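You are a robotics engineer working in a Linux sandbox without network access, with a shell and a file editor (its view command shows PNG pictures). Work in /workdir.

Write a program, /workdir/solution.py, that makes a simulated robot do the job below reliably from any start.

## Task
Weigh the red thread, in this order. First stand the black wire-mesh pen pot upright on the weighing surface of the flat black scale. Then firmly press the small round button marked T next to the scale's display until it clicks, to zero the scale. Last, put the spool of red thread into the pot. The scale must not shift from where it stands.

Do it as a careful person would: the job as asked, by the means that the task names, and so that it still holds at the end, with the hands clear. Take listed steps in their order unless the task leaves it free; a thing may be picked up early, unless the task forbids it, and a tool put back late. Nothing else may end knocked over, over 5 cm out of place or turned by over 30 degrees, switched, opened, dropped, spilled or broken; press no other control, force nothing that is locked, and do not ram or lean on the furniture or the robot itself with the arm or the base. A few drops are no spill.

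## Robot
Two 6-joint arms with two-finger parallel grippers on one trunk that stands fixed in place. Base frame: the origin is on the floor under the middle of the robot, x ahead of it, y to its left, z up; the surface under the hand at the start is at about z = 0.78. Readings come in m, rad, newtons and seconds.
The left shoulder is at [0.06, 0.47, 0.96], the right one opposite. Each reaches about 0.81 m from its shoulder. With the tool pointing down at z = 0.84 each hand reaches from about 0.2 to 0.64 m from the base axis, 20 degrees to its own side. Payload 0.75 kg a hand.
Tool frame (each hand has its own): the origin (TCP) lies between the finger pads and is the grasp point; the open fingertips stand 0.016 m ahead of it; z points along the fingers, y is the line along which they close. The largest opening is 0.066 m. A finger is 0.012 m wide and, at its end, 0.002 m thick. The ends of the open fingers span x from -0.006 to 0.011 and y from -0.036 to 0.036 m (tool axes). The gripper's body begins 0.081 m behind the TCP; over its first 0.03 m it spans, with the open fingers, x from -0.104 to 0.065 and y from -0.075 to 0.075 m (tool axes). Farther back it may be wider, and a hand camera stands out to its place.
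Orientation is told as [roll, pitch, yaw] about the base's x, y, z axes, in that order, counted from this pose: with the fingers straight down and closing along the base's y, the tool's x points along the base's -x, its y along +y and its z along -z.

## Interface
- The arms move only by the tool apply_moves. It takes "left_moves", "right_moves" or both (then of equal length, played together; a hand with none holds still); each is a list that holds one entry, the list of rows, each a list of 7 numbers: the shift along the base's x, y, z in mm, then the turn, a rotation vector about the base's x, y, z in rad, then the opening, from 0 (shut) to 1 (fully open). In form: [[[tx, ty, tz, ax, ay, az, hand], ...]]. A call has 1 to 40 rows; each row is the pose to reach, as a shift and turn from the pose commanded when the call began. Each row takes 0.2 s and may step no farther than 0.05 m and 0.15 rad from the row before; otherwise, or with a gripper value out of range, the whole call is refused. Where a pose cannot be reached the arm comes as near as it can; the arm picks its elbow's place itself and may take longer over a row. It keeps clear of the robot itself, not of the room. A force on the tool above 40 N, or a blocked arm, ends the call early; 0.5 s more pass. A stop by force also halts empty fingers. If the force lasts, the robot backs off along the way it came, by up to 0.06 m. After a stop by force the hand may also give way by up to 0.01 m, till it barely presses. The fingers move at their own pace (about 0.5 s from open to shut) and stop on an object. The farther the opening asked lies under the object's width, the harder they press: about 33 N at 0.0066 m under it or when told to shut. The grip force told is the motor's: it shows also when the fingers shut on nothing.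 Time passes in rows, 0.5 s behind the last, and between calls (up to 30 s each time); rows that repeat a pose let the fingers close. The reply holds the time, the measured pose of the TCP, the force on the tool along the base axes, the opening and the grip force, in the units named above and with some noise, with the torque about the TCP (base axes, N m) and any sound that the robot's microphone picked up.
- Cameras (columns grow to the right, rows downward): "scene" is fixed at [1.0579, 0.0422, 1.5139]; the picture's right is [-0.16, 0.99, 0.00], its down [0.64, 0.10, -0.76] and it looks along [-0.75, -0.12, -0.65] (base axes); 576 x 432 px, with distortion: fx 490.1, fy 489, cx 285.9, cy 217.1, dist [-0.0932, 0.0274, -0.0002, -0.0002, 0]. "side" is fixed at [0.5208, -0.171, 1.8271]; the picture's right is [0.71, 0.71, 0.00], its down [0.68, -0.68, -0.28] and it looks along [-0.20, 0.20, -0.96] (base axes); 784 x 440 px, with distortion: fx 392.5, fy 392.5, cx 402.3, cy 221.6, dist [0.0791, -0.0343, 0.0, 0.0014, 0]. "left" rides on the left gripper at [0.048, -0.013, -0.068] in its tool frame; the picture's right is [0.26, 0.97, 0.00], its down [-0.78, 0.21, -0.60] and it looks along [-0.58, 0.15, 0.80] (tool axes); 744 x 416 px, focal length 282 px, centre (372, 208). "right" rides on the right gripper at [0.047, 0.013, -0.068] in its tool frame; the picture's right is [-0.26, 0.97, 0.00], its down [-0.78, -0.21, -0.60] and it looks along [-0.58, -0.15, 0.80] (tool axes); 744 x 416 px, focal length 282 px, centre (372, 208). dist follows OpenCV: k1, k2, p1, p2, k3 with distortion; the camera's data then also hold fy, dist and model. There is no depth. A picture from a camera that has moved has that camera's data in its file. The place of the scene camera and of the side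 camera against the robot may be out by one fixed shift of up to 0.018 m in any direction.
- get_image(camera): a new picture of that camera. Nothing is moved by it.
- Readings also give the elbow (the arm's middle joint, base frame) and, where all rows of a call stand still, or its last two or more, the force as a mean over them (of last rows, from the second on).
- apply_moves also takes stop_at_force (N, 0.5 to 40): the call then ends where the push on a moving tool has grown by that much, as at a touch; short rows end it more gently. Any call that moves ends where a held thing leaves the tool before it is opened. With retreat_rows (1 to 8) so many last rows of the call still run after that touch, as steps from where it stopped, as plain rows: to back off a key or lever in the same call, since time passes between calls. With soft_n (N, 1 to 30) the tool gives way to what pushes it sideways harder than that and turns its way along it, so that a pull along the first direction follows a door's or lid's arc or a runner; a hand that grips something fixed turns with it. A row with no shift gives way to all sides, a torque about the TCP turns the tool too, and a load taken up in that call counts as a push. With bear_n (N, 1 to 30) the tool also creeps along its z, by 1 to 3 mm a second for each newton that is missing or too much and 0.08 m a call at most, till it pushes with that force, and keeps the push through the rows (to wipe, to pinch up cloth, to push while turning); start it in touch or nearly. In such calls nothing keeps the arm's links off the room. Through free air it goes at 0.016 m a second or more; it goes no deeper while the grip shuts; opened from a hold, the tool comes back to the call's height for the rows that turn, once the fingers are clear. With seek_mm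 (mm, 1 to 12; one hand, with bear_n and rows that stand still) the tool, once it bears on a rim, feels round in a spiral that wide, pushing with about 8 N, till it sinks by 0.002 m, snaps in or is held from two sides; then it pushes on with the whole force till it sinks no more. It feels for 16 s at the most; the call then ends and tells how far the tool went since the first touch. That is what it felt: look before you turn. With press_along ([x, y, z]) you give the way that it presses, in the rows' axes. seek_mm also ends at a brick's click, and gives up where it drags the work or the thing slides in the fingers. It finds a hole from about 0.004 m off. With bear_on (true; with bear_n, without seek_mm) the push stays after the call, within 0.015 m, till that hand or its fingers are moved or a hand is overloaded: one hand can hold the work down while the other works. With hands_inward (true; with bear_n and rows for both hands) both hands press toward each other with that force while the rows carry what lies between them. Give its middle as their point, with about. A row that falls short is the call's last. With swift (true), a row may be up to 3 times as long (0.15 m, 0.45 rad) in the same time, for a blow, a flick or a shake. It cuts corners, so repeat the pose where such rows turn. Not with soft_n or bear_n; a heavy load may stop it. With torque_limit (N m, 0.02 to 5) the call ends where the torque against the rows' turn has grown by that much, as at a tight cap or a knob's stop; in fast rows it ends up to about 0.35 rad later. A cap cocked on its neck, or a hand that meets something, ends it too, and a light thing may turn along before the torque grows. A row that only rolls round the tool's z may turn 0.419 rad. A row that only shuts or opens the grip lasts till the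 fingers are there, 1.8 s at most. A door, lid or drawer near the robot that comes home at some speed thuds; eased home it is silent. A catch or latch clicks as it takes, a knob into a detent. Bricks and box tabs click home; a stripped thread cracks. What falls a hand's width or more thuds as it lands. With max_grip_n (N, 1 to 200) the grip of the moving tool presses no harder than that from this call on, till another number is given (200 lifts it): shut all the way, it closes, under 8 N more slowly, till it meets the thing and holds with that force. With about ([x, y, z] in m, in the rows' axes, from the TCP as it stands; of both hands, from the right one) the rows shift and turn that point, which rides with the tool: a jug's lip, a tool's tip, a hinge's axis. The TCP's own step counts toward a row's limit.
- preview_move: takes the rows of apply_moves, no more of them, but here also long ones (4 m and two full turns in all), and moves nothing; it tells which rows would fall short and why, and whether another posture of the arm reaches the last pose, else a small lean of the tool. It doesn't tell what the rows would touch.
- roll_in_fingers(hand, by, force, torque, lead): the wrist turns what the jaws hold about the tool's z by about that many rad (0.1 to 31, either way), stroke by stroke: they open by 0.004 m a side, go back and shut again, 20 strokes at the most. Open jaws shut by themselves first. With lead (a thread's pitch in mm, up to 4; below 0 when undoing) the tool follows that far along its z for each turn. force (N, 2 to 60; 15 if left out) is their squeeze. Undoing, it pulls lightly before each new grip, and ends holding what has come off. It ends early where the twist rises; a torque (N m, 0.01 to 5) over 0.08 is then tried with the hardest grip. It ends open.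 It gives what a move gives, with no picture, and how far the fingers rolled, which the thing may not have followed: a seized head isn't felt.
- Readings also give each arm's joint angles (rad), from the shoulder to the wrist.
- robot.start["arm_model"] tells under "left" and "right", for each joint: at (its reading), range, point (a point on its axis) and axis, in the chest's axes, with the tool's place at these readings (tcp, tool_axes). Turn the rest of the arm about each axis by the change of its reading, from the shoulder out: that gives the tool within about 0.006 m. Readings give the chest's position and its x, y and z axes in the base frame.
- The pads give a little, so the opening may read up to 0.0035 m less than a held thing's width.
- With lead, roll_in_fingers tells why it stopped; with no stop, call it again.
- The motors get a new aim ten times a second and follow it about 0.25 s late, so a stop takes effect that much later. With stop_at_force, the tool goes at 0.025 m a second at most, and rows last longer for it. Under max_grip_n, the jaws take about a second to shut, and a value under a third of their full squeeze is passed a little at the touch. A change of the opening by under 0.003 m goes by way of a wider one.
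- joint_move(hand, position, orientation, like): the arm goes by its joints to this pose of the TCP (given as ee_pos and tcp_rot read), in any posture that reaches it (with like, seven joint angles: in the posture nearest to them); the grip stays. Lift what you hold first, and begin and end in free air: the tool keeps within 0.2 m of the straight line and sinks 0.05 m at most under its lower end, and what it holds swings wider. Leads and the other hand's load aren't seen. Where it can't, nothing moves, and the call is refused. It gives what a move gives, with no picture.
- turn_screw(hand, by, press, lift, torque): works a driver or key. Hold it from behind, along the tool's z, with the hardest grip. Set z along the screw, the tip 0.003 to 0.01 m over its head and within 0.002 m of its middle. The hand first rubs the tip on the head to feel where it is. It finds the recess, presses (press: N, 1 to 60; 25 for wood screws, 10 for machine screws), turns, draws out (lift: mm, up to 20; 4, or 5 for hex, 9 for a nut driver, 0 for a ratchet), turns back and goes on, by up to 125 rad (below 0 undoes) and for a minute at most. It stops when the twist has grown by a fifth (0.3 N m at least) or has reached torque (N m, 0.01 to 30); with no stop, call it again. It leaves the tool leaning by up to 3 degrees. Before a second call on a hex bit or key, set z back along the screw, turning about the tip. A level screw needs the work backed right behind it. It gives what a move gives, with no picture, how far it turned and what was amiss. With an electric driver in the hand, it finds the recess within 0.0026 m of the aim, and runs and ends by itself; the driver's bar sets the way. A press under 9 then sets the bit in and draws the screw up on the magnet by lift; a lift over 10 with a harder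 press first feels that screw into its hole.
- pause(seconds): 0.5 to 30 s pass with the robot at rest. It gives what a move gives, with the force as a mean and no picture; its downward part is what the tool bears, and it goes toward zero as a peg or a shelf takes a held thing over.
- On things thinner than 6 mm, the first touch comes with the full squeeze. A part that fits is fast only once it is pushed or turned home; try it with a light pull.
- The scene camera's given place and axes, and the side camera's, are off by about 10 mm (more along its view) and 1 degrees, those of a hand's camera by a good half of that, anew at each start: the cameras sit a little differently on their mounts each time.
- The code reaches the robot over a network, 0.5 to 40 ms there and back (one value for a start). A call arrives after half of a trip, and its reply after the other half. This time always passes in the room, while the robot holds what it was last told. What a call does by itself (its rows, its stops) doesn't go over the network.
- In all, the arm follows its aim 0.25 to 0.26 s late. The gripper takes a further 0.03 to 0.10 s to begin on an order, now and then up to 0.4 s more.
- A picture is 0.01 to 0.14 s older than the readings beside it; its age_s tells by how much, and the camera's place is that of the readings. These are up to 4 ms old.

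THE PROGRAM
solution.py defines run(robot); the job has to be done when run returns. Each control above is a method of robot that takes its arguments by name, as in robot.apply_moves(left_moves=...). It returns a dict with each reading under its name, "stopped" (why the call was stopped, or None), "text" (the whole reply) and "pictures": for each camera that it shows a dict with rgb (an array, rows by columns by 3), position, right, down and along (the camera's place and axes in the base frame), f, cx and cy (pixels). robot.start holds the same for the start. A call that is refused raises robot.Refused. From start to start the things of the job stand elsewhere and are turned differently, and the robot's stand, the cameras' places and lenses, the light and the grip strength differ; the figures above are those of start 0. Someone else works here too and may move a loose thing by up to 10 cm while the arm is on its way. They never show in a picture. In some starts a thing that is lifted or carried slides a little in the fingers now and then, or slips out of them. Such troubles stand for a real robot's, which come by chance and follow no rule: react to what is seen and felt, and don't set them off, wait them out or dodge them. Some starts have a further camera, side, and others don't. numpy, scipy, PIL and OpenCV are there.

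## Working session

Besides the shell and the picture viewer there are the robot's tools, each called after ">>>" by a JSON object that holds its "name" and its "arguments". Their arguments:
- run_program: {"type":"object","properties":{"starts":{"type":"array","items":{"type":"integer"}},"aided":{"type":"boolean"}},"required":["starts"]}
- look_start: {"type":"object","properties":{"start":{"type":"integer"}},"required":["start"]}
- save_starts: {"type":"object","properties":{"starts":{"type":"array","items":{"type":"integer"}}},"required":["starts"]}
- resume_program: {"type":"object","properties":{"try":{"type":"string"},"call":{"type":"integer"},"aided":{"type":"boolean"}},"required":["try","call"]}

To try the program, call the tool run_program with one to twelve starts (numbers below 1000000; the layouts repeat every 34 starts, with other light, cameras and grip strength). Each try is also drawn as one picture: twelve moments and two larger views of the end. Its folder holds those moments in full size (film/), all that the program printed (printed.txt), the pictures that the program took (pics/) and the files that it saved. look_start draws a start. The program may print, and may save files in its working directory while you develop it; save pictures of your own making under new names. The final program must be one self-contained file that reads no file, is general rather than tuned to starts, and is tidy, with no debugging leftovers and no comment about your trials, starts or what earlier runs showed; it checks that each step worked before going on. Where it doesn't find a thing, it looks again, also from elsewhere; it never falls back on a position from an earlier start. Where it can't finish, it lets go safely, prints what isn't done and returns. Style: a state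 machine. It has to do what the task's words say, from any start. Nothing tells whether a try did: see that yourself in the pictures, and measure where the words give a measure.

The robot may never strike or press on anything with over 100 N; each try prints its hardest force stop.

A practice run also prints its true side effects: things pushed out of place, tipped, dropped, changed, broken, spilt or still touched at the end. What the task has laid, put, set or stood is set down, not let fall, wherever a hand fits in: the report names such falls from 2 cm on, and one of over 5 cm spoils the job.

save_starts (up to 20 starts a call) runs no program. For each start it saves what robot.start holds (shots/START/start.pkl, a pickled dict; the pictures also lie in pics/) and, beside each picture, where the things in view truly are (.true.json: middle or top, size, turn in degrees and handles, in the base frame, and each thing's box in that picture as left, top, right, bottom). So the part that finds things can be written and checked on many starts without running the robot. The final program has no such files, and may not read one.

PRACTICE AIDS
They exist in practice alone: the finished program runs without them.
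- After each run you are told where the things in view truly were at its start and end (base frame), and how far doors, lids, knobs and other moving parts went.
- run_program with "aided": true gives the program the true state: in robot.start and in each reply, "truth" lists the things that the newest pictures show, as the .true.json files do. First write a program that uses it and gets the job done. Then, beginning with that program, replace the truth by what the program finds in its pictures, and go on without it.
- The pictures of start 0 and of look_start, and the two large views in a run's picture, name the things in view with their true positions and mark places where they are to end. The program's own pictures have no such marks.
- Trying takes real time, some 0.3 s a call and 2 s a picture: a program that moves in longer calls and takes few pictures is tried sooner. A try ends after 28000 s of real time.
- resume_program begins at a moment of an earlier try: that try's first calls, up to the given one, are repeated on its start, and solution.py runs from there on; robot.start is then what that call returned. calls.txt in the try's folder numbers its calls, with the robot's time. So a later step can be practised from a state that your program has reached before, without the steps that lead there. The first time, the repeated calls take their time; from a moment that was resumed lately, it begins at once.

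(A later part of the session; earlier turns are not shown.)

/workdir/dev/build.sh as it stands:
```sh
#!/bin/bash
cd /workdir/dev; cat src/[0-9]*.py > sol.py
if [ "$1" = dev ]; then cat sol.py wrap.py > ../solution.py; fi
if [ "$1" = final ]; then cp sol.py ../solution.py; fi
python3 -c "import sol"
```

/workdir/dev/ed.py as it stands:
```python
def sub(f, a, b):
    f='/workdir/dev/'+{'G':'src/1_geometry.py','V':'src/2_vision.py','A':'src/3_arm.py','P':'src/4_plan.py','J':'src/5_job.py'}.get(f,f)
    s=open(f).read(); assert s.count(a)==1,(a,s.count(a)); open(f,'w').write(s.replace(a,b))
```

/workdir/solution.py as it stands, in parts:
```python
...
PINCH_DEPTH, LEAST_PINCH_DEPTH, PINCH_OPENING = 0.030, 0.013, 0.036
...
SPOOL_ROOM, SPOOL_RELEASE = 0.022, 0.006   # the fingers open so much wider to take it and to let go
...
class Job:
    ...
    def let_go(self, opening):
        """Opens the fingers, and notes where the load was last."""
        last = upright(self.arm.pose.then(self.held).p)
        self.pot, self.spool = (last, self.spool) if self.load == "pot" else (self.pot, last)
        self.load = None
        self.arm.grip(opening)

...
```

>>> {"name": "run_program", "arguments": {"starts": [1028,1032,1033,1034,1035,1036,1037,1038,1039,1040,1041,1042], "aided": true}}

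```text
start 1028: the program ran to its end; ended at 213 s after 112 calls; force stops 0; side effects: none; picture: runs/020_start1028/film.png
truly, at the start (base frame, m): pen pot middle [0.428, 0.101, 0.829], turned -170.0 degrees; parcel scale pan top [0.439, -0.15, 0.798], turned -71.0 degrees; parcel scale tare button middle [0.358, -0.236, 0.799], slid to -0.0 (shut 0.0, open 0.002); thread spool middle [0.414, -0.336, 0.801], turned -123.0 degrees; parcel scale middle [0.422, -0.156, 0.789], turned -71.0 degrees; thread spool middle [0.385, -0.424, 0.801], turned -90.0 degrees
truly, at the end (base frame, m): pen pot middle [0.447, -0.155, 0.847], turned 117.0 degrees; parcel scale pan top [0.439, -0.15, 0.798], turned -71.0 degrees; parcel scale tare button middle [0.358, -0.236, 0.799], slid to -0.0 (shut 0.0, open 0.002); thread spool middle [0.462, -0.142, 0.823], turned -104.0 degrees; parcel scale middle [0.422, -0.156, 0.789], turned -71.0 degrees; thread spool middle [0.385, -0.424, 0.801], turned -90.0 degrees
truly, parts that move: parcel scale tare button slides from 0 (shut) to 2 (open) mm: -0 at the start, -0 to 2 on the way, -0 at the end
fisc fipo appo grpo capo stpo fipo appo grpo capo stpo fipo zesc fisp apsp grsp casp puspin chre finish

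start 1032: the program ran to its end; ended at 230 s after 118 calls; force stops 0; side effects: none; picture: runs/020_start1032/film.png
truly, at the start (base frame, m): pen pot middle [0.426, 0.168, 0.829], turned 130.0 degrees; parcel scale pan top [0.464, -0.131, 0.798], turned -78.0 degrees; parcel scale tare button middle [0.373, -0.206, 0.799], slid to -0.0 (shut 0.0, open 0.002); thread spool middle [0.588, -0.438, 0.801], turned -85.0 degrees; parcel scale middle [0.446, -0.135, 0.789], turned -78.0 degrees; thread spool middle [0.486, -0.33, 0.801], turned -90.0 degrees
truly, at the end (base frame, m): pen pot middle [0.465, -0.129, 0.847], turned 65.0 degrees; parcel scale pan top [0.464, -0.131, 0.798], turned -78.0 degrees; parcel scale tare button middle [0.373, -0.206, 0.799], slid to -0.0 (shut 0.0, open 0.002); thread spool middle [0.457, -0.136, 0.823], turned -48.0 degrees; parcel scale middle [0.446, -0.135, 0.789], turned -78.0 degrees; thread spool middle [0.486, -0.33, 0.801], turned -90.0 degrees
truly, parts that move: parcel scale tare button slides from 0 (shut) to 2 (open) mm: -0 at the start, -0 to 2 on the way, -0 at the end; front flap of the cork carton turns from 0 (shut) to 110 (open) degrees: 78 at the start, 78 to 78 on the way, 78 at the end; left flap of the cork carton turns from 0 (shut) to 110 (open) degrees: 104 at the start, 104 to 104 on the way, 104 at the end; right flap of the cork carton turns from 0 (shut) to 110 (open) degrees: 112 at the start, 112 to 112 on the way, 112 at the end
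fisc fipo appo grpo capo stpo fipo appo appo grpo capo stpo fipo zesc fisp apsp grsp casp puspin chre finish

start 1033: the program ran to its end; ended at 207 s after 106 calls; force stops 0; side effects: none; picture: runs/020_start1033/film.png
truly, at the start (base frame, m): pen pot middle [0.39, 0.15, 0.829], turned -179.0 degrees; parcel scale pan top [0.429, -0.097, 0.798], turned -98.0 degrees; parcel scale tare button middle [0.318, -0.138, 0.799], slid to -0.0 (shut 0.0, open 0.002); thread spool middle [0.476, -0.386, 0.801], turned 62.0 degrees; parcel scale middle [0.411, -0.095, 0.789], turned -98.0 degrees; thread spool middle [0.385, -0.39, 0.801], turned -90.0 degrees
truly, at the end (base frame, m): pen pot middle [0.426, -0.09, 0.847], turned 116.0 degrees; parcel scale pan top [0.429, -0.097, 0.798], turned -98.0 degrees; parcel scale tare button middle [0.318, -0.138, 0.799], slid to -0.0 (shut 0.0, open 0.002); thread spool middle [0.441, -0.075, 0.823], turned 95.0 degrees; parcel scale middle [0.411, -0.095, 0.789], turned -98.0 degrees; thread spool middle [0.385, -0.39, 0.801], turned -90.0 degrees
truly, parts that move: parcel scale tare button slides from 0 (shut) to 2 (open) mm: -0 at the start, -0 to 2 on the way, -0 at the end; front flap of the cork carton turns from 0 (shut) to 110 (open) degrees: 78 at the start, 78 to 78 on the way, 78 at the end
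fisc fipo appo grpo capo stpo fipo appo grpo capo stpo fipo zesc fisp apsp grsp casp puspin chre finish

start 1034: the program ran to its end; ended at 223 s after 117 calls; force stops 0; side effects: none; picture: runs/020_start1034/film.png
truly, at the start (base frame, m): pen pot middle [0.488, 0.085, 0.829], turned 32.0 degrees; parcel scale pan top [0.539, -0.143, 0.798], turned -101.0 degrees; parcel scale tare button middle [0.426, -0.177, 0.799], slid to -0.0 (shut 0.0, open 0.002); thread spool middle [0.483, -0.5, 0.801], turned 101.0 degrees; parcel scale middle [0.521, -0.139, 0.789], turned -101.0 degrees; thread spool middle [0.385, -0.429, 0.801], turned -90.0 degrees; pack of black mini mesh middle [0.711, -0.36, 0.877]; small wicker basket middle [0.778, -0.387, 0.867], turned -92.0 degrees; pack of navy mini mesh middle [0.794, -0.37, 0.88]
truly, at the end (base frame, m): pen pot middle [0.542, -0.149, 0.847], turned -10.0 degrees; parcel scale pan top [0.539, -0.143, 0.798], turned -101.0 degrees; parcel scale tare button middle [0.426, -0.177, 0.799], slid to -0.0 (shut 0.0, open 0.002); thread spool middle [0.559, -0.137, 0.823], turned 138.0 degrees; parcel scale middle [0.521, -0.139, 0.789], turned -101.0 degrees; thread spool middle [0.385, -0.429, 0.801], turned -90.0 degrees
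truly, parts that move: parcel scale tare button slides from 0 (shut) to 2 (open) mm: -0 at the start, -0 to 2 on the way, -0 at the end; front flap of the cork carton turns from 0 (shut) to 110 (open) degrees: 78 at the start, 78 to 78 on the way, 78 at the end; left flap of the cork carton turns from 0 (shut) to 110 (open) degrees: 104 at the start, 104 to 104 on the way, 104 at the end; right flap of the cork carton turns from 0 (shut) to 110 (open) degrees: 112 at the start, 112 to 112 on the way, 112 at the end
fisc fipo appo fipo appo grpo capo stpo fipo appo grpo capo stpo fipo zesc fisp apsp grsp casp puspin chre finish

start 1035: the program ran to its end; ended at 214 s after 110 calls; force stops 0; side effects: none; picture: runs/020_start1035/film.png
truly, at the start (base frame, m): pen pot middle [0.388, 0.273, 0.829], turned -98.0 degrees; parcel scale pan top [0.424, -0.124, 0.798], turned -92.0 degrees; parcel scale tare button middle [0.318, -0.175, 0.799], slid to -0.0 (shut 0.0, open 0.002); thread spool middle [0.496, -0.386, 0.801], turned 179.0 degrees; parcel scale middle [0.406, -0.123, 0.789], turned -92.0 degrees; thread spool middle [0.33, -0.28, 0.801], turned -90.0 degrees
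truly, at the end (base frame, m): pen pot middle [0.43, -0.118, 0.847], turned -168.0 degrees; parcel scale pan top [0.424, -0.124, 0.798], turned -92.0 degrees; parcel scale tare button middle [0.318, -0.175, 0.799], slid to -0.0 (shut 0.0, open 0.002); thread spool middle [0.421, -0.127, 0.823], turned -148.0 degrees; parcel scale middle [0.406, -0.123, 0.789], turned -92.0 degrees; thread spool middle [0.33, -0.28, 0.801], turned -90.0 degrees
truly, parts that move: parcel scale tare button slides from 0 (shut) to 2 (open) mm: -0 at the start, -0 to 2 on the way, -0 at the end; front flap of the cork carton turns from 0 (shut) to 110 (open) degrees: 78 at the start, 78 to 78 on the way, 78 at the end; left flap of the cork carton turns from 0 (shut) to 110 (open) degrees: 104 at the start, 104 to 104 on the way, 104 at the end
fisc fipo appo grpo capo stpo fipo appo grpo capo stpo fipo zesc fisp apsp grsp casp puspin chre finish

start 1036: the program ran to its end; ended at 187 s after 92 calls; force stops 0; side effects: none; picture: runs/020_start1036/film.png
truly, at the start (base frame, m): pen pot middle [0.448, 0.167, 0.829], turned -39.0 degrees; parcel scale pan top [0.414, -0.076, 0.798], turned -107.0 degrees; parcel scale tare button middle [0.299, -0.098, 0.799], slid to -0.0 (shut 0.0, open 0.002); thread spool middle [0.433, -0.301, 0.801], turned 33.0 degrees; parcel scale middle [0.397, -0.071, 0.789], turned -107.0 degrees; thread spool middle [0.301, -0.28, 0.801], turned -90.0 degrees
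truly, at the end (base frame, m): pen pot middle [0.414, -0.077, 0.847], turned -90.0 degrees; parcel scale pan top [0.414, -0.076, 0.798], turned -107.0 degrees; parcel scale tare button middle [0.299, -0.098, 0.799], slid to -0.0 (shut 0.0, open 0.002); thread spool middle [0.43, -0.066, 0.823], turned 55.0 degrees; parcel scale middle [0.397, -0.071, 0.789], turned -107.0 degrees; thread spool middle [0.301, -0.28, 0.801], turned -90.0 degrees
truly, parts that move: parcel scale tare button slides from 0 (shut) to 2 (open) mm: -0 at the start, -0 to 2 on the way, -0 at the end
fisc fipo appo grpo capo stpo fipo zesc fisp apsp grsp casp puspin chre finish

start 1037: the program ran to its end; ended at 193 s after 95 calls; force stops 0; side effects: none; picture: runs/020_start1037/film.png
truly, at the start (base frame, m): pen pot middle [0.347, 0.173, 0.829], turned 35.0 degrees; parcel scale pan top [0.437, -0.05, 0.798], turned -109.0 degrees; parcel scale tare button middle [0.321, -0.068, 0.799], slid to -0.0 (shut 0.0, open 0.002); thread spool middle [0.471, -0.305, 0.801], turned -119.0 degrees; parcel scale middle [0.42, -0.044, 0.789], turned -109.0 degrees; thread spool middle [0.385, -0.357, 0.801], turned -90.0 degrees
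truly, at the end (base frame, m): pen pot middle [0.429, -0.043, 0.847], turned -34.0 degrees; parcel scale pan top [0.437, -0.05, 0.798], turned -109.0 degrees; parcel scale tare button middle [0.321, -0.068, 0.799], slid to -0.0 (shut 0.0, open 0.002); thread spool middle [0.442, -0.031, 0.823], turned -85.0 degrees; parcel scale middle [0.42, -0.044, 0.789], turned -109.0 degrees; thread spool middle [0.385, -0.357, 0.801], turned -90.0 degrees
truly, parts that move: parcel scale tare button slides from 0 (shut) to 2 (open) mm: -0 at the start, -0 to 2 on the way, -0 at the end; front flap of the cork carton turns from 0 (shut) to 110 (open) degrees: 78 at the start, 78 to 78 on the way, 78 at the end
fisc fipo appo grpo capo stpo fipo zesc fisp apsp apsp grsp casp puspin chre finish

start 1038: the program ran to its end; ended at 161 s after 83 calls; force stops 0; side effects: none; picture: runs/020_start1038/film.png
truly, at the start (base frame, m): pen pot middle [0.4, 0.031, 0.829], turned -41.0 degrees; parcel scale pan top [0.434, -0.183, 0.798], turned -70.0 degrees; parcel scale tare button middle [0.355, -0.27, 0.799], slid to -0.0 (shut 0.0, open 0.002); thread spool middle [0.467, -0.458, 0.801], turned 174.0 degrees; parcel scale middle [0.417, -0.189, 0.789], turned -70.0 degrees; thread spool middle [0.385, -0.448, 0.801], turned -90.0 degrees
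truly, at the end (base frame, m): pen pot middle [0.436, -0.183, 0.847], turned -81.0 degrees; parcel scale pan top [0.434, -0.183, 0.798], turned -70.0 degrees; parcel scale tare button middle [0.355, -0.27, 0.799], slid to -0.0 (shut 0.0, open 0.002); thread spool middle [0.425, -0.193, 0.823], turned -152.0 degrees; parcel scale middle [0.417, -0.189, 0.789], turned -70.0 degrees; thread spool middle [0.385, -0.448, 0.801], turned -90.0 degrees
truly, parts that move: parcel scale tare button slides from 0 (shut) to 2 (open) mm: -0 at the start, -0 to 2 on the way, -0 at the end
fisc fipo appo grpo capo stpo fipo zesc fisp apsp grsp casp puspin chre finish

start 1039: the program ran to its end; ended at 179 s after 90 calls; force stops 0; side effects: none; picture: runs/020_start1039/film.png
truly, at the start (base frame, m): pen pot middle [0.345, 0.176, 0.829], turned 30.0 degrees; parcel scale pan top [0.427, -0.073, 0.798], turned -57.0 degrees; parcel scale tare button middle [0.37, -0.176, 0.799], slid to -0.0 (shut 0.0, open 0.002); thread spool middle [0.495, -0.253, 0.801], turned 100.0 degrees; parcel scale middle [0.412, -0.083, 0.789], turned -57.0 degrees; thread spool middle [0.35, -0.28, 0.801], turned -90.0 degrees
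truly, at the end (base frame, m): pen pot middle [0.426, -0.072, 0.847], turned -33.0 degrees; parcel scale pan top [0.427, -0.073, 0.798], turned -57.0 degrees; parcel scale tare button middle [0.37, -0.176, 0.799], slid to -0.0 (shut 0.0, open 0.002); thread spool middle [0.422, -0.076, 0.816], turned 154.0 degrees; parcel scale middle [0.412, -0.083, 0.789], turned -57.0 degrees; thread spool middle [0.35, -0.28, 0.801], turned -90.0 degrees
truly, parts that move: parcel scale tare button slides from 0 (shut) to 2 (open) mm: -0 at the start, -0 to 2 on the way, -0 at the end
fisc fipo appo grpo capo stpo fipo zesc fisp apsp grsp casp puspin chre finish

start 1040: the program ran to its end; ended at 179 s after 88 calls; force stops 0; side effects: none; picture: runs/020_start1040/film.png
truly, at the start (base frame, m): pen pot middle [0.359, 0.156, 0.829], turned -60.0 degrees; parcel scale pan top [0.464, -0.055, 0.798], turned -86.0 degrees; parcel scale tare button middle [0.365, -0.118, 0.799], slid to -0.0 (shut 0.0, open 0.002); thread spool middle [0.406, -0.282, 0.801], turned 15.0 degrees; parcel scale middle [0.446, -0.056, 0.789], turned -86.0 degrees; thread spool middle [0.352, -0.28, 0.801], turned -90.0 degrees
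truly, at the end (base frame, m): pen pot middle [0.451, -0.044, 0.847], turned -113.0 degrees; parcel scale pan top [0.464, -0.055, 0.798], turned -86.0 degrees; parcel scale tare button middle [0.365, -0.118, 0.799], slid to -0.0 (shut 0.0, open 0.002); thread spool middle [0.446, -0.046, 0.816], turned 145.0 degrees; parcel scale middle [0.446, -0.056, 0.789], turned -86.0 degrees; thread spool middle [0.352, -0.28, 0.801], turned -90.0 degrees
truly, parts that move: parcel scale tare button slides from 0 (shut) to 2 (open) mm: -0 at the start, -0 to 2 on the way, -0 at the end
fisc fipo appo grpo capo stpo fipo zesc fisp apsp grsp casp puspin chre finish

start 1041: the program ran to its end; ended at 190 s after 93 calls; force stops 0; side effects: none; picture: runs/020_start1041/film.png
truly, at the start (base frame, m): pen pot middle [0.389, 0.206, 0.829], turned 85.0 degrees; parcel scale pan top [0.425, -0.097, 0.798], turned -68.0 degrees; parcel scale tare button middle [0.349, -0.187, 0.799], slid to -0.0 (shut 0.0, open 0.002); thread spool middle [0.385, -0.491, 0.801], turned -145.0 degrees; parcel scale middle [0.408, -0.104, 0.789], turned -68.0 degrees; thread spool middle [0.316, -0.38, 0.801], turned -90.0 degrees
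truly, at the end (base frame, m): pen pot middle [0.413, -0.087, 0.847], turned 1.0 degrees; parcel scale pan top [0.425, -0.097, 0.798], turned -68.0 degrees; parcel scale tare button middle [0.349, -0.187, 0.799], slid to -0.0 (shut 0.0, open 0.002); thread spool middle [0.426, -0.074, 0.823], turned -92.0 degrees; parcel scale middle [0.408, -0.104, 0.789], turned -68.0 degrees; thread spool middle [0.316, -0.38, 0.801], turned -90.0 degrees
truly, parts that move: parcel scale tare button slides from 0 (shut) to 2 (open) mm: -0 at the start, -0 to 2 on the way, -0 at the end
fisc fipo appo grpo capo stpo fipo zesc fisp apsp grsp casp puspin chre finish

start 1042: the program ran to its end; ended at 150 s after 79 calls; force stops 0; side effects: none; picture: runs/020_start1042/film.png
truly, at the start (base frame, m): pen pot middle [0.466, 0.055, 0.829], turned 175.0 degrees; parcel scale pan top [0.428, -0.1, 0.798], turned -90.0 degrees; parcel scale tare button middle [0.324, -0.155, 0.799], slid to -0.0 (shut 0.0, open 0.002); thread spool middle [0.507, -0.297, 0.801], turned 78.0 degrees; parcel scale middle [0.41, -0.1, 0.789], turned -90.0 degrees; thread spool middle [0.33, -0.33, 0.801], turned -90.0 degrees
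truly, at the end (base frame, m): pen pot middle [0.432, -0.098, 0.847], turned 141.0 degrees; parcel scale pan top [0.428, -0.1, 0.798], turned -90.0 degrees; parcel scale tare button middle [0.324, -0.155, 0.799], slid to -0.0 (shut 0.0, open 0.002); thread spool middle [0.442, -0.085, 0.823], turned 107.0 degrees; parcel scale middle [0.41, -0.1, 0.789], turned -90.0 degrees; thread spool middle [0.33, -0.33, 0.801], turned -90.0 degrees
truly, parts that move: parcel scale tare button slides from 0 (shut) to 2 (open) mm: -0 at the start, -0 to 2 on the way, -0 at the end
fisc fipo appo grpo capo stpo fipo zesc fisp apsp grsp casp puspin chre finish
```

>>> {"name": "run_program", "arguments": {"starts": [1043,1044,1045,1046,1047,1048,1049,1050,1051,1052,1053,1054], "aided": true}}

```text
start 1043: the program ran to its end; ended at 214 s after 112 calls; force stops 0; side effects: none; picture: runs/021_start1043/film.png
truly, at the start (base frame, m): pen pot middle [0.507, 0.13, 0.829], turned 166.0 degrees; parcel scale pan top [0.441, -0.168, 0.798], turned -93.0 degrees; parcel scale tare button middle [0.334, -0.217, 0.799], slid to -0.0 (shut 0.0, open 0.002); thread spool middle [0.421, -0.37, 0.801], turned -33.0 degrees; parcel scale middle [0.423, -0.167, 0.789], turned -93.0 degrees; thread spool middle [0.326, -0.33, 0.801], turned -90.0 degrees; pack of black mini mesh middle [0.711, -0.36, 0.877]; white headband middle [0.759, 0.697, 0.887]
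truly, at the end (base frame, m): pen pot middle [0.445, -0.168, 0.847], turned 86.0 degrees; parcel scale pan top [0.441, -0.168, 0.798], turned -93.0 degrees; parcel scale tare button middle [0.334, -0.217, 0.799], slid to -0.0 (shut 0.0, open 0.002); thread spool middle [0.438, -0.175, 0.823], turned -13.0 degrees; parcel scale middle [0.423, -0.167, 0.789], turned -93.0 degrees; thread spool middle [0.326, -0.33, 0.801], turned -90.0 degrees
truly, parts that move: parcel scale tare button slides from 0 (shut) to 2 (open) mm: -0 at the start, -0 to 2 on the way, -0 at the end
fisc fipo appo grpo capo stpo fipo appo grpo capo stpo fipo zesc fisp apsp grsp casp puspin chre finish

start 1044: the program ran to its end; ended at 173 s after 89 calls; force stops 0; side effects: none; picture: runs/021_start1044/film.png
truly, at the start (base frame, m): pen pot middle [0.407, 0.149, 0.829], turned -80.0 degrees; parcel scale pan top [0.463, -0.042, 0.798], turned -93.0 degrees; parcel scale tare button middle [0.356, -0.092, 0.799], slid to -0.0 (shut 0.0, open 0.002); thread spool middle [0.472, -0.197, 0.801], turned -134.0 degrees; parcel scale middle [0.445, -0.041, 0.789], turned -93.0 degrees; thread spool middle [0.435, -0.342, 0.801], turned -90.0 degrees
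truly, at the end (base frame, m): pen pot middle [0.451, -0.03, 0.847], turned -137.0 degrees; parcel scale pan top [0.463, -0.042, 0.798], turned -93.0 degrees; parcel scale tare button middle [0.356, -0.092, 0.799], slid to -0.0 (shut 0.0, open 0.002); thread spool middle [0.464, -0.037, 0.816], turned 151.0 degrees; parcel scale middle [0.445, -0.041, 0.789], turned -93.0 degrees; thread spool middle [0.435, -0.342, 0.801], turned -90.0 degrees
truly, parts that move: parcel scale tare button slides from 0 (shut) to 2 (open) mm: -0 at the start, -0 to 2 on the way, -0 at the end
fisc fipo appo grpo capo stpo fipo zesc fisp apsp grsp casp puspin chre finish

start 1045: the program ran to its end; ended at 212 s after 109 calls; force stops 0; side effects: none; picture: runs/021_start1045/film.png
truly, at the start (base frame, m): pen pot middle [0.483, 0.138, 0.829], turned 179.0 degrees; parcel scale pan top [0.423, -0.125, 0.798], turned -91.0 degrees; parcel scale tare button middle [0.318, -0.179, 0.799], slid to -0.0 (shut 0.0, open 0.002); thread spool middle [0.509, -0.419, 0.801], turned -143.0 degrees; parcel scale middle [0.405, -0.125, 0.789], turned -91.0 degrees; thread spool middle [0.426, -0.38, 0.801], turned -90.0 degrees; white headband middle [0.759, 0.647, 0.887]
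truly, at the end (base frame, m): pen pot middle [0.428, -0.13, 0.847], turned 121.0 degrees; parcel scale pan top [0.423, -0.125, 0.798], turned -91.0 degrees; parcel scale tare button middle [0.318, -0.179, 0.799], slid to -0.0 (shut 0.0, open 0.002); thread spool middle [0.435, -0.124, 0.823], turned -108.0 degrees; parcel scale middle [0.405, -0.125, 0.789], turned -91.0 degrees; thread spool middle [0.426, -0.38, 0.801], turned -90.0 degrees
truly, parts that move: parcel scale tare button slides from 0 (shut) to 2 (open) mm: -0 at the start, -0 to 2 on the way, -0 at the end; front flap of the cork carton turns from 0 (shut) to 110 (open) degrees: 78 at the start, 78 to 78 on the way, 78 at the end; left flap of the cork carton turns from 0 (shut) to 110 (open) degrees: 104 at the start, 104 to 104 on the way, 104 at the end
fisc fipo appo grpo capo stpo fipo appo grpo capo stpo fipo zesc fisp apsp grsp casp puspin chre finish

start 1046: the program ran to its end; ended at 181 s after 92 calls; force stops 0; side effects: none; picture: runs/021_start1046/film.png
truly, at the start (base frame, m): pen pot middle [0.47, 0.179, 0.829], turned 165.0 degrees; parcel scale pan top [0.416, -0.099, 0.798], turned -96.0 degrees; parcel scale tare button middle [0.307, -0.143, 0.799], slid to -0.0 (shut 0.0, open 0.002); thread spool middle [0.477, -0.288, 0.801], turned 100.0 degrees; parcel scale middle [0.398, -0.097, 0.789], turned -96.0 degrees; thread spool middle [0.385, -0.366, 0.801], turned -90.0 degrees; white headband middle [0.759, 0.697, 0.887]
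truly, at the end (base frame, m): pen pot middle [0.409, -0.096, 0.847], turned 91.0 degrees; parcel scale pan top [0.416, -0.099, 0.798], turned -96.0 degrees; parcel scale tare button middle [0.307, -0.143, 0.799], slid to -0.0 (shut 0.0, open 0.002); thread spool middle [0.399, -0.105, 0.823], turned 127.0 degrees; parcel scale middle [0.398, -0.097, 0.789], turned -96.0 degrees; thread spool middle [0.385, -0.366, 0.801], turned -90.0 degrees
truly, parts that move: parcel scale tare button slides from 0 (shut) to 2 (open) mm: -0 at the start, -0 to 2 on the way, -0 at the end
fisc fipo appo grpo capo stpo fipo zesc fisp apsp grsp casp puspin chre finish

start 1047: the program ran to its end; ended at 159 s after 83 calls; force stops 0; side effects: none; picture: runs/021_start1047/film.png
truly, at the start (base frame, m): pen pot middle [0.39, 0.114, 0.829], turned 105.0 degrees; parcel scale pan top [0.506, -0.106, 0.798], turned -42.0 degrees; parcel scale tare button middle [0.477, -0.22, 0.799], slid to -0.0 (shut 0.0, open 0.002); thread spool middle [0.438, -0.336, 0.801], turned -111.0 degrees; parcel scale middle [0.494, -0.119, 0.789], turned -42.0 degrees; thread spool middle [0.385, -0.344, 0.801], turned -90.0 degrees; pack of black mini mesh middle [0.711, -0.31, 0.877]
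truly, at the end (base frame, m): pen pot middle [0.514, -0.108, 0.847], turned 87.0 degrees; parcel scale pan top [0.506, -0.106, 0.798], turned -42.0 degrees; parcel scale tare button middle [0.477, -0.22, 0.799], slid to -0.0 (shut 0.0, open 0.002); thread spool middle [0.53, -0.095, 0.823], turned -75.0 degrees; parcel scale middle [0.494, -0.119, 0.789], turned -42.0 degrees; thread spool middle [0.385, -0.344, 0.801], turned -90.0 degrees
truly, parts that move: parcel scale tare button slides from 0 (shut) to 2 (open) mm: -0 at the start, -0 to 2 on the way, -0 at the end
fisc fipo appo appo grpo capo stpo fipo zesc fisp apsp grsp casp puspin chre finish

start 1048: the program ran to its end; ended at 226 s after 120 calls; force stops 0; side effects: none; picture: runs/021_start1048/film.png
truly, at the start (base frame, m): pen pot middle [0.429, 0.184, 0.829], turned 65.0 degrees; parcel scale pan top [0.454, -0.157, 0.798], turned -73.0 degrees; parcel scale tare button middle [0.37, -0.239, 0.799], slid to -0.0 (shut 0.0, open 0.002); thread spool middle [0.34, -0.441, 0.801], turned 126.0 degrees; parcel scale middle [0.437, -0.162, 0.789], turned -73.0 degrees; thread spool middle [0.302, -0.33, 0.801], turned -90.0 degrees
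truly, at the end (base frame, m): pen pot middle [0.455, -0.154, 0.847], turned -8.0 degrees; parcel scale pan top [0.454, -0.157, 0.798], turned -73.0 degrees; parcel scale tare button middle [0.37, -0.239, 0.799], slid to -0.0 (shut 0.0, open 0.002); thread spool middle [0.471, -0.142, 0.823], turned 159.0 degrees; parcel scale middle [0.437, -0.162, 0.789], turned -73.0 degrees; thread spool middle [0.302, -0.33, 0.801], turned -90.0 degrees
truly, parts that move: parcel scale tare button slides from 0 (shut) to 2 (open) mm: -0 at the start, -0 to 2 on the way, -0 at the end
fisc fipo appo grpo capo stpo fipo appo grpo capo stpo fipo zesc fisp apsp grsp casp puspin chre finish

start 1049: the program ran to its end; ended at 204 s after 102 calls; force stops 0; side effects: none; picture: runs/021_start1049/film.png
truly, at the start (base frame, m): pen pot middle [0.474, 0.108, 0.829], turned -24.0 degrees; parcel scale pan top [0.439, -0.088, 0.798], turned -85.0 degrees; parcel scale tare button middle [0.34, -0.151, 0.799], slid to -0.0 (shut 0.0, open 0.002); thread spool middle [0.518, -0.355, 0.801], turned 71.0 degrees; parcel scale middle [0.421, -0.089, 0.789], turned -85.0 degrees; thread spool middle [0.299, -0.33, 0.801], turned -90.0 degrees; pack of black mini mesh middle [0.711, -0.36, 0.877]
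truly, at the end (base frame, m): pen pot middle [0.445, -0.081, 0.847], turned -78.0 degrees; parcel scale pan top [0.439, -0.088, 0.798], turned -85.0 degrees; parcel scale tare button middle [0.34, -0.151, 0.799], slid to -0.0 (shut 0.0, open 0.002); thread spool middle [0.456, -0.07, 0.823], turned 100.0 degrees; parcel scale middle [0.421, -0.089, 0.789], turned -85.0 degrees; thread spool middle [0.299, -0.33, 0.801], turned -90.0 degrees
truly, parts that move: parcel scale tare button slides from 0 (shut) to 2 (open) mm: -0 at the start, -0 to 2 on the way, -0 at the end; front flap of the cork carton turns from 0 (shut) to 110 (open) degrees: 78 at the start, 78 to 78 on the way, 78 at the end; left flap of the cork carton turns from 0 (shut) to 110 (open) degrees: 104 at the start, 104 to 104 on the way, 104 at the end
fisc fipo appo grpo capo recover fipo appo grpo capo stpo fipo zesc fisp apsp grsp casp puspin chre finish

start 1050: the program ran to its end; ended at 224 s after 118 calls; force stops 0; side effects: none; picture: runs/021_start1050/film.png
truly, at the start (base frame, m): pen pot middle [0.51, 0.092, 0.829], turned 82.0 degrees; parcel scale pan top [0.582, -0.08, 0.798], turned -79.0 degrees; parcel scale tare button middle [0.49, -0.153, 0.799], slid to -0.0 (shut 0.0, open 0.002); thread spool middle [0.478, -0.302, 0.801], turned -154.0 degrees; parcel scale middle [0.564, -0.083, 0.789], turned -79.0 degrees; thread spool middle [0.435, -0.351, 0.801], turned -90.0 degrees
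truly, at the end (base frame, m): pen pot middle [0.571, -0.084, 0.847], turned 98.0 degrees; parcel scale pan top [0.582, -0.08, 0.798], turned -79.0 degrees; parcel scale tare button middle [0.49, -0.153, 0.799], slid to -0.0 (shut 0.0, open 0.002); thread spool middle [0.587, -0.073, 0.823], turned -166.0 degrees; parcel scale middle [0.564, -0.083, 0.789], turned -79.0 degrees; thread spool middle [0.435, -0.351, 0.801], turned -90.0 degrees
truly, parts that move: parcel scale tare button slides from 0 (shut) to 2 (open) mm: -0 at the start, -0 to 2 on the way, -0 at the end
fisc fipo appo grpo capo stpo fipo appo grpo capo stpo fipo zesc fisp apsp grsp casp puspin chre finish

start 1051: the program ran to its end; ended at 218 s after 117 calls; force stops 0; side effects: none; picture: runs/021_start1051/film.png
truly, at the start (base frame, m): pen pot middle [0.494, 0.185, 0.829], turned 49.0 degrees; parcel scale pan top [0.421, -0.168, 0.798], turned -73.0 degrees; parcel scale tare button middle [0.338, -0.251, 0.799], slid to -0.0 (shut 0.0, open 0.002); thread spool middle [0.407, -0.357, 0.801], turned 19.0 degrees; parcel scale middle [0.404, -0.173, 0.789], turned -73.0 degrees; thread spool middle [0.315, -0.33, 0.801], turned -90.0 degrees; white headband middle [0.759, 0.697, 0.887]
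truly, at the end (base frame, m): pen pot middle [0.427, -0.163, 0.847], turned -28.0 degrees; parcel scale pan top [0.421, -0.168, 0.798], turned -73.0 degrees; parcel scale tare button middle [0.338, -0.25, 0.799], slid to -0.0 (shut 0.0, open 0.002); thread spool middle [0.418, -0.172, 0.823], turned 45.0 degrees; parcel scale middle [0.404, -0.173, 0.789], turned -73.0 degrees; thread spool middle [0.315, -0.33, 0.801], turned -90.0 degrees
truly, parts that move: parcel scale tare button slides from 0 (shut) to 2 (open) mm: -0 at the start, -0 to 2 on the way, -0 at the end
fisc fipo appo grpo capo stpo fipo appo grpo capo stpo fipo zesc fisp apsp grsp casp puspin chre finish

start 1052: the program ran to its end; ended at 190 s after 98 calls; force stops 0; side effects: none; picture: runs/021_start1052/film.png
truly, at the start (base frame, m): pen pot middle [0.399, 0.207, 0.829], turned -167.0 degrees; parcel scale pan top [0.448, 0.015, 0.798], turned -94.0 degrees; parcel scale tare button middle [0.341, -0.033, 0.799], slid to -0.0 (shut 0.0, open 0.002); thread spool middle [0.511, -0.187, 0.801], turned -16.0 degrees; parcel scale middle [0.43, 0.016, 0.789], turned -94.0 degrees; thread spool middle [0.339, -0.28, 0.801], turned -90.0 degrees
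truly, at the end (base frame, m): pen pot middle [0.438, 0.006, 0.847], turned 145.0 degrees; parcel scale pan top [0.448, 0.015, 0.798], turned -94.0 degrees; parcel scale tare button middle [0.341, -0.033, 0.799], slid to -0.0 (shut 0.0, open 0.002); thread spool middle [0.436, 0.009, 0.823], turned 1.0 degrees; parcel scale middle [0.43, 0.016, 0.789], turned -94.0 degrees; thread spool middle [0.339, -0.28, 0.801], turned -90.0 degrees
truly, parts that move: parcel scale tare button slides from 0 (shut) to 2 (open) mm: -0 at the start, -0 to 2 on the way, -0 at the end
fisc fipo appo appo appo grpo capo stpo fipo zesc fisp apsp grsp casp puspin chre finish

start 1053: the program ran to its end; ended at 160 s after 86 calls; force stops 0; side effects: none; picture: runs/021_start1053/film.png
truly, at the start (base frame, m): pen pot middle [0.476, 0.057, 0.829], turned -29.0 degrees; parcel scale pan top [0.45, -0.113, 0.798], turned -88.0 degrees; parcel scale tare button middle [0.348, -0.172, 0.799], slid to -0.0 (shut 0.0, open 0.002); thread spool middle [0.477, -0.318, 0.801], turned -129.0 degrees; parcel scale middle [0.432, -0.114, 0.789], turned -88.0 degrees; thread spool middle [0.385, -0.356, 0.801], turned -90.0 degrees; pack of black mini mesh middle [0.711, -0.36, 0.877]
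truly, at the end (base frame, m): pen pot middle [0.46, -0.111, 0.847], turned -82.0 degrees; parcel scale pan top [0.45, -0.113, 0.798], turned -88.0 degrees; parcel scale tare button middle [0.348, -0.172, 0.799], slid to -0.0 (shut 0.0, open 0.002); thread spool middle [0.474, -0.101, 0.823], turned -105.0 degrees; parcel scale middle [0.432, -0.114, 0.789], turned -88.0 degrees; thread spool middle [0.385, -0.356, 0.801], turned -90.0 degrees
truly, parts that move: parcel scale tare button slides from 0 (shut) to 2 (open) mm: -0 at the start, -0 to 2 on the way, -0 at the end
fisc fipo appo appo grpo capo stpo fipo zesc fisp apsp grsp casp puspin chre finish

start 1054: the program ran to its end; ended at 210 s after 106 calls; force stops 0; side effects: none; picture: runs/021_start1054/film.png
truly, at the start (base frame, m): pen pot middle [0.385, 0.216, 0.829], turned -165.0 degrees; parcel scale pan top [0.535, -0.063, 0.798], turned -68.0 degrees; parcel scale tare button middle [0.459, -0.154, 0.799], slid to -0.0 (shut 0.0, open 0.002); thread spool middle [0.474, -0.359, 0.801], turned 111.0 degrees; parcel scale middle [0.518, -0.07, 0.789], turned -68.0 degrees; thread spool middle [0.465, -0.28, 0.801], turned -90.0 degrees
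truly, at the end (base frame, m): pen pot middle [0.539, -0.056, 0.847], turned 149.0 degrees; parcel scale pan top [0.535, -0.063, 0.798], turned -68.0 degrees; parcel scale tare button middle [0.459, -0.154, 0.799], slid to -0.0 (shut 0.0, open 0.002); thread spool middle [0.531, -0.059, 0.816], turned 130.0 degrees; parcel scale middle [0.518, -0.07, 0.789], turned -68.0 degrees; thread spool middle [0.465, -0.28, 0.801], turned -90.0 degrees
truly, parts that move: parcel scale tare button slides from 0 (shut) to 2 (open) mm: -0 at the start, -0 to 2 on the way, -0 at the end
fisc fipo appo grpo capo stpo fipo appo grpo capo stpo fipo zesc fisp apsp grsp casp puspin chre finish
```

```bash
cd /workdir/runs; echo 1049; awk '/^== carry_pot/{c++} c==1' 021_start1049/trace.txt | head -32 | cut -c1-200; echo 1052; awk '/^== find_pot/{c++} c==1' 021_start1052/trace.txt | grep -v "^  #" | head -42 | cut -c1-150
```

```text
1049
== carry_pot #28 cpu 27 pen[476.0, 107.0, 830.0]/t1 red[518.0, -355.0, 801.0]/t0
  #29 l n4 d[0.3, -0.1, 42.1] g0.00  F [-0.74, 1.17, -9.78] gap 0.0044  at [464.2, 72.3, 874.3] err [-1.0, 1.3, -0.3] w0.479
  look 12 #30 pen[478.0, 108.0, 840.0]/t1 red[518.0, -355.0, 801.0]/t0
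   scale 1.00/0.35 [427.2, -94.0] [-0.7, 0.3, -0.7, 2.1, -0.4, -2.5, 275.5] mount 1.00
   fit_held_pot  ([480.4, 105.6, 791.8], 'tilt 0.5') 0.68/0.53
  #31 l n6 d[-26.2, -38.7, -15.7] g0.00  F [-11.48, 13.46, -1.24] gap 0.0044  at [440.5, 30.6, 881.1] err [-2.4, -2.1, -1.8] w0.492
  look 13 #32 pen[462.0, 59.0, 846.0]/t2 red[518.0, -355.0, 801.0]/t0
   scale 0.88/0.47 [427.9, -95.4] [-0.8, 0.5, -0.9, 2.1, -0.5, -2.4, 275.6] mount 1.00
   fit_held_pot  ([466.9, 56.3, 797.6], 'tilt 0.7') 0.67/0.53
  #33 l n5 d[4.4, 5.6, 54.9] g0.00  F [-1.43, 0.35, -10.49] gap 0.0044  at [445.5, 34.5, 911.6] err [2.9, 1.6, 0.6] w0.499
  look 14 #34 pen[465.0, 64.0, 877.0]/t2 red[518.0, -355.0, 801.0]/t0
   scale 0.92/0.45 [428.3, -96.1] [-0.8, 0.7, -1.1, 2.1, -0.5, -2.3, 275.6] mount 1.00
   fit_held_pot  ([471.0, 60.5, 828.6], 'tilt 0.6') 0.67/0.51
  #35 l n14 d[-43.4, -112.2, -24.6] g0.00  F [15.6, -19.1, -1.5] gap 0.0 {'stopped': 'stopped in row 8 (left hand): the held thing left the tool; the commanded pose is now the measured one'}
== recover #35 cpu 30 pen[423.0, 37.0, 838.0]/t16 red[518.0, -355.0, 801.0]/t0
  #36 l n5 d[0.0, 0.0, 0.0] g0.00  F [15.81, -18.89, -1.53] gap 0.0  at [424.7, -15.9, 896.9]
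  #37 l n5 d[0.0, 0.0, 0.0] g0.55  F [15.75, -18.47, -1.33] gap 0.0358  at [424.9, -16.0, 897.9]
== find_pot #37 cpu 30 pen[423.0, 37.0, 838.0]/t16 red[518.0, -355.0, 801.0]/t0
  #38 l n5 d[-5.2, 22.2, 41.0] g0.55  F [13.36, -16.03, -1.01] gap 0.0358  at [422.2, 3.4, 940.8] err [1.8, 1.5, 9.8] w0.525
  #39 l n8 d[-71.5, 58.2, 28.4] g1.00  F [10.84, -14.55, 0.62] gap 0.0657  at [350.8, 61.5, 977.1] err [-0.9, -0.9, 0.6] w0.466
  look 15 #40 pen[423.0, 37.0, 838.0]/t16 red[518.0, -355.0, 801.0]/t0
   scale 0.92/0.90 [428.2, -96.1] [-0.7, 0.6, -1.0, 2.1, -0.5, -2.2, 275.7] mount 1.00
   find_pot  ([428.0, 20.4, 792.2], 'tilt 15.3') 0.94/0.61
   shows_red_in False
== approach_pot #40 cpu 32 pen[423.0, 37.0, 838.0]/t16 red[518.0, -355.0, 801.0]/t0
   route right 9.1 35 [446.1, -94.3, 798.0]
  #41 l n22 d[-84.9, 475.2, 65.5] g1.00  F [-8.25, -2.98, -9.34] gap 0.0657  at [259.6, 540.5, 1059.3] err [-0.4, 0.5, -0.7] w0.381
  #42 r n26 d[102.0, 569.6, -117.1] g0.55  F [-10.6, -17.32, -4.16] gap 0.0359  at [373.3, 12.7, 936.7]
  #43 r n3 d[4.3, 23.1, -5.2] g0.55  F [-11.42, -19.35, -4.17] gap 0.0359  at [378.4, 37.0, 931.0] err [0.2, 1.1, 0.0] w0.551
  look 16 #44 pen[423.0, 37.0, 838.0]/t16 red[518.0, -355.0, 801.0]/t0
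   find_pot  ([417.4, 26.1, 786.7], 'tilt 15.0') 0.77/0.79
== grasp_pot #44 cpu 35 pen[423.0, 37.0, 838.0]/t16 red[518.0, -355.0, 801.0]/t0
1052
== find_pot #9 cpu 13 pen[399.0, 207.0, 829.0]/t0 red[511.0, -187.0, 801.0]/t0
   find_pot  ([413.4, 212.0, 792.7], 'tilt 0.3') 0.99/0.82
   find_pot  ([389.2, 190.4, 784.5], 'tilt 1.1') 0.94/0.71
  look 4 #12 pen[399.0, 207.0, 829.0]/t0 red[511.0, -187.0, 801.0]/t0
  look 5 #14 pen[399.0, 207.0, 829.0]/t0 red[511.0, -187.0, 801.0]/t0
   find_scale  [0.427, 0.003, 0.804, -0.009, -0.021, 4.627] 1.00/0.97
   scale 1.00/0.97 [423.1, 8.2] [-0.2, 0.3, 0.1, 0.6, 0.6, 0.4, 265.8] mount 1.00
   find_spools 0 ([503.3, -199.5, 801.5], 'tilt 0.0') 0.88/7.62
  look 6 #16 pen[399.0, 207.0, 829.0]/t0 red[511.0, -187.0, 801.0]/t0
   find_scale  [0.423, 0.01, 0.798, -0.004, 0.004, 4.637] 0.99/0.95
   scale 0.99/0.95 [423.8, 9.6] [-0.1, 0.3, 0.1, 0.2, 0.6, 0.7, 265.7] mount 1.00
   find_spools 0 ([503.5, -197.9, 801.5], 'tilt 0.0') 0.91/8.94
   find_spools 1 ([329.9, -295.1, 799.7], 'tilt 0.0') 0.94/11.69
  look 7 #18 pen[399.0, 207.0, 829.0]/t0 red[511.0, -187.0, 801.0]/t0
   find_scale  [0.425, 0.01, 0.798, 0.003, -0.009, 4.644] 0.99/0.89
   scale 0.99/0.89 [424.1, 10.7] [-0.1, 0.3, -0.0, 0.3, 0.9, 0.9, 266.1] mount 1.00
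   find_spools 0 ([505.6, -195.1, 801.5], 'tilt 0.0') 0.91/8.48
  look 8 #20 pen[399.0, 207.0, 829.0]/t0 red[511.0, -187.0, 801.0]/t0
   scale 0.97/0.86 [423.4, 11.5] [-0.0, 0.1, 0.3, 0.1, 0.8, 1.0, 266.1] mount 1.00
   find_pot  ([391.0, 205.6, 781.5], 'tilt 0.4') 0.82/0.89
   shows_red_in False
== approach_pot #20 cpu 23 pen[399.0, 207.0, 829.0]/t0 red[511.0, -187.0, 801.0]/t0
   route left 5.7 20 [432.4, 10.1, 798.0]
  look 9 #23 pen[465.0, 197.0, 829.0]/t0 red[511.0, -187.0, 801.0]/t0
   scale 0.94/0.84 [423.4, 11.5] [-0.1, 0.1, 0.3, 0.2, 0.8, 1.0, 266.2] mount 1.00
   find_pot  ([453.8, 196.9, 780.6], 'tilt 0.2') 0.89/0.71
== approach_pot #23 cpu 26 pen[465.0, 197.0, 829.0]/t0 red[511.0, -187.0, 801.0]/t0
   route left 5.6 20 [432.4, 10.2, 798.0]
  look 10 #27 pen[482.0, 194.0, 829.0]/t0 red[511.0, -187.0, 801.0]/t0
   scale 1.00/0.34 [423.5, 10.7] [-0.1, 0.2, 0.2, 0.2, 0.7, 0.9, 266.1] mount 1.00
   find_pot  ([474.9, 192.7, 780.4], 'tilt 0.6') 0.78/0.81
== approach_pot #27 cpu 29 pen[482.0, 194.0, 829.0]/t0 red[511.0, -187.0, 801.0]/t0
   route left 5.6 20 [432.5, 9.4, 798.0]
  look 11 #31 pen[482.0, 194.0, 829.0]/t0 red[511.0, -187.0, 801.0]/t0
   find_pot  ([473.9, 192.9, 779.2], 'tilt 0.6') 0.76/0.78
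== grasp_pot #31 cpu 31 pen[482.0, 194.0, 829.0]/t0 red[511.0, -187.0, 801.0]/t0
  look 12 #33 pen[482.0, 194.0, 829.0]/t0 red[511.0, -187.0, 801.0]/t0
   fit_pot  ([476.1, 191.8, 779.7], 'tilt 1.1') 0.73/0.75
  look 13 #35 pen[482.0, 194.0, 829.0]/t0 red[511.0, -187.0, 801.0]/t0
   fit_pot  ([475.4, 193.4, 779.0], 'tilt 0.7') 0.68/0.76
== carry_pot #36 cpu 32 pen[484.0, 195.0, 831.0]/t3 red[511.0, -187.0, 801.0]/t0
  look 14 #38 pen[483.0, 195.0, 850.0]/t2 red[511.0, -187.0, 801.0]/t0
```

```bash
cd /workdir/dev; python3 - <<'EOF'
from ed import sub
sub('J','''        if self.load:
            self.let_go(PINCH_OPENING if self.load == "pot" else SPOOL_ROOM)
''','''        if self.load:
            print(f"The {self.load} is not in the fingers; looking for it.")
            self.let_go(PINCH_OPENING if self.load == "pot" else SPOOL_ROOM)
''')
EOF
./build.sh final; cp ../solution.py final_022.py; cp -r src src_022; cd ..; awk 'length>100' solution.py; grep -nE "open\(|pickle|truth|print\(|DEV|_say" solution.py; md5sum solution.py
```

```text
1209:            print("Not done:", "; ".join(missing))
1616:            print(f"The {self.load} is not in the fingers; looking for it.")
09cf62730bc8e138414c42de3bdd9df9  solution.py
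```

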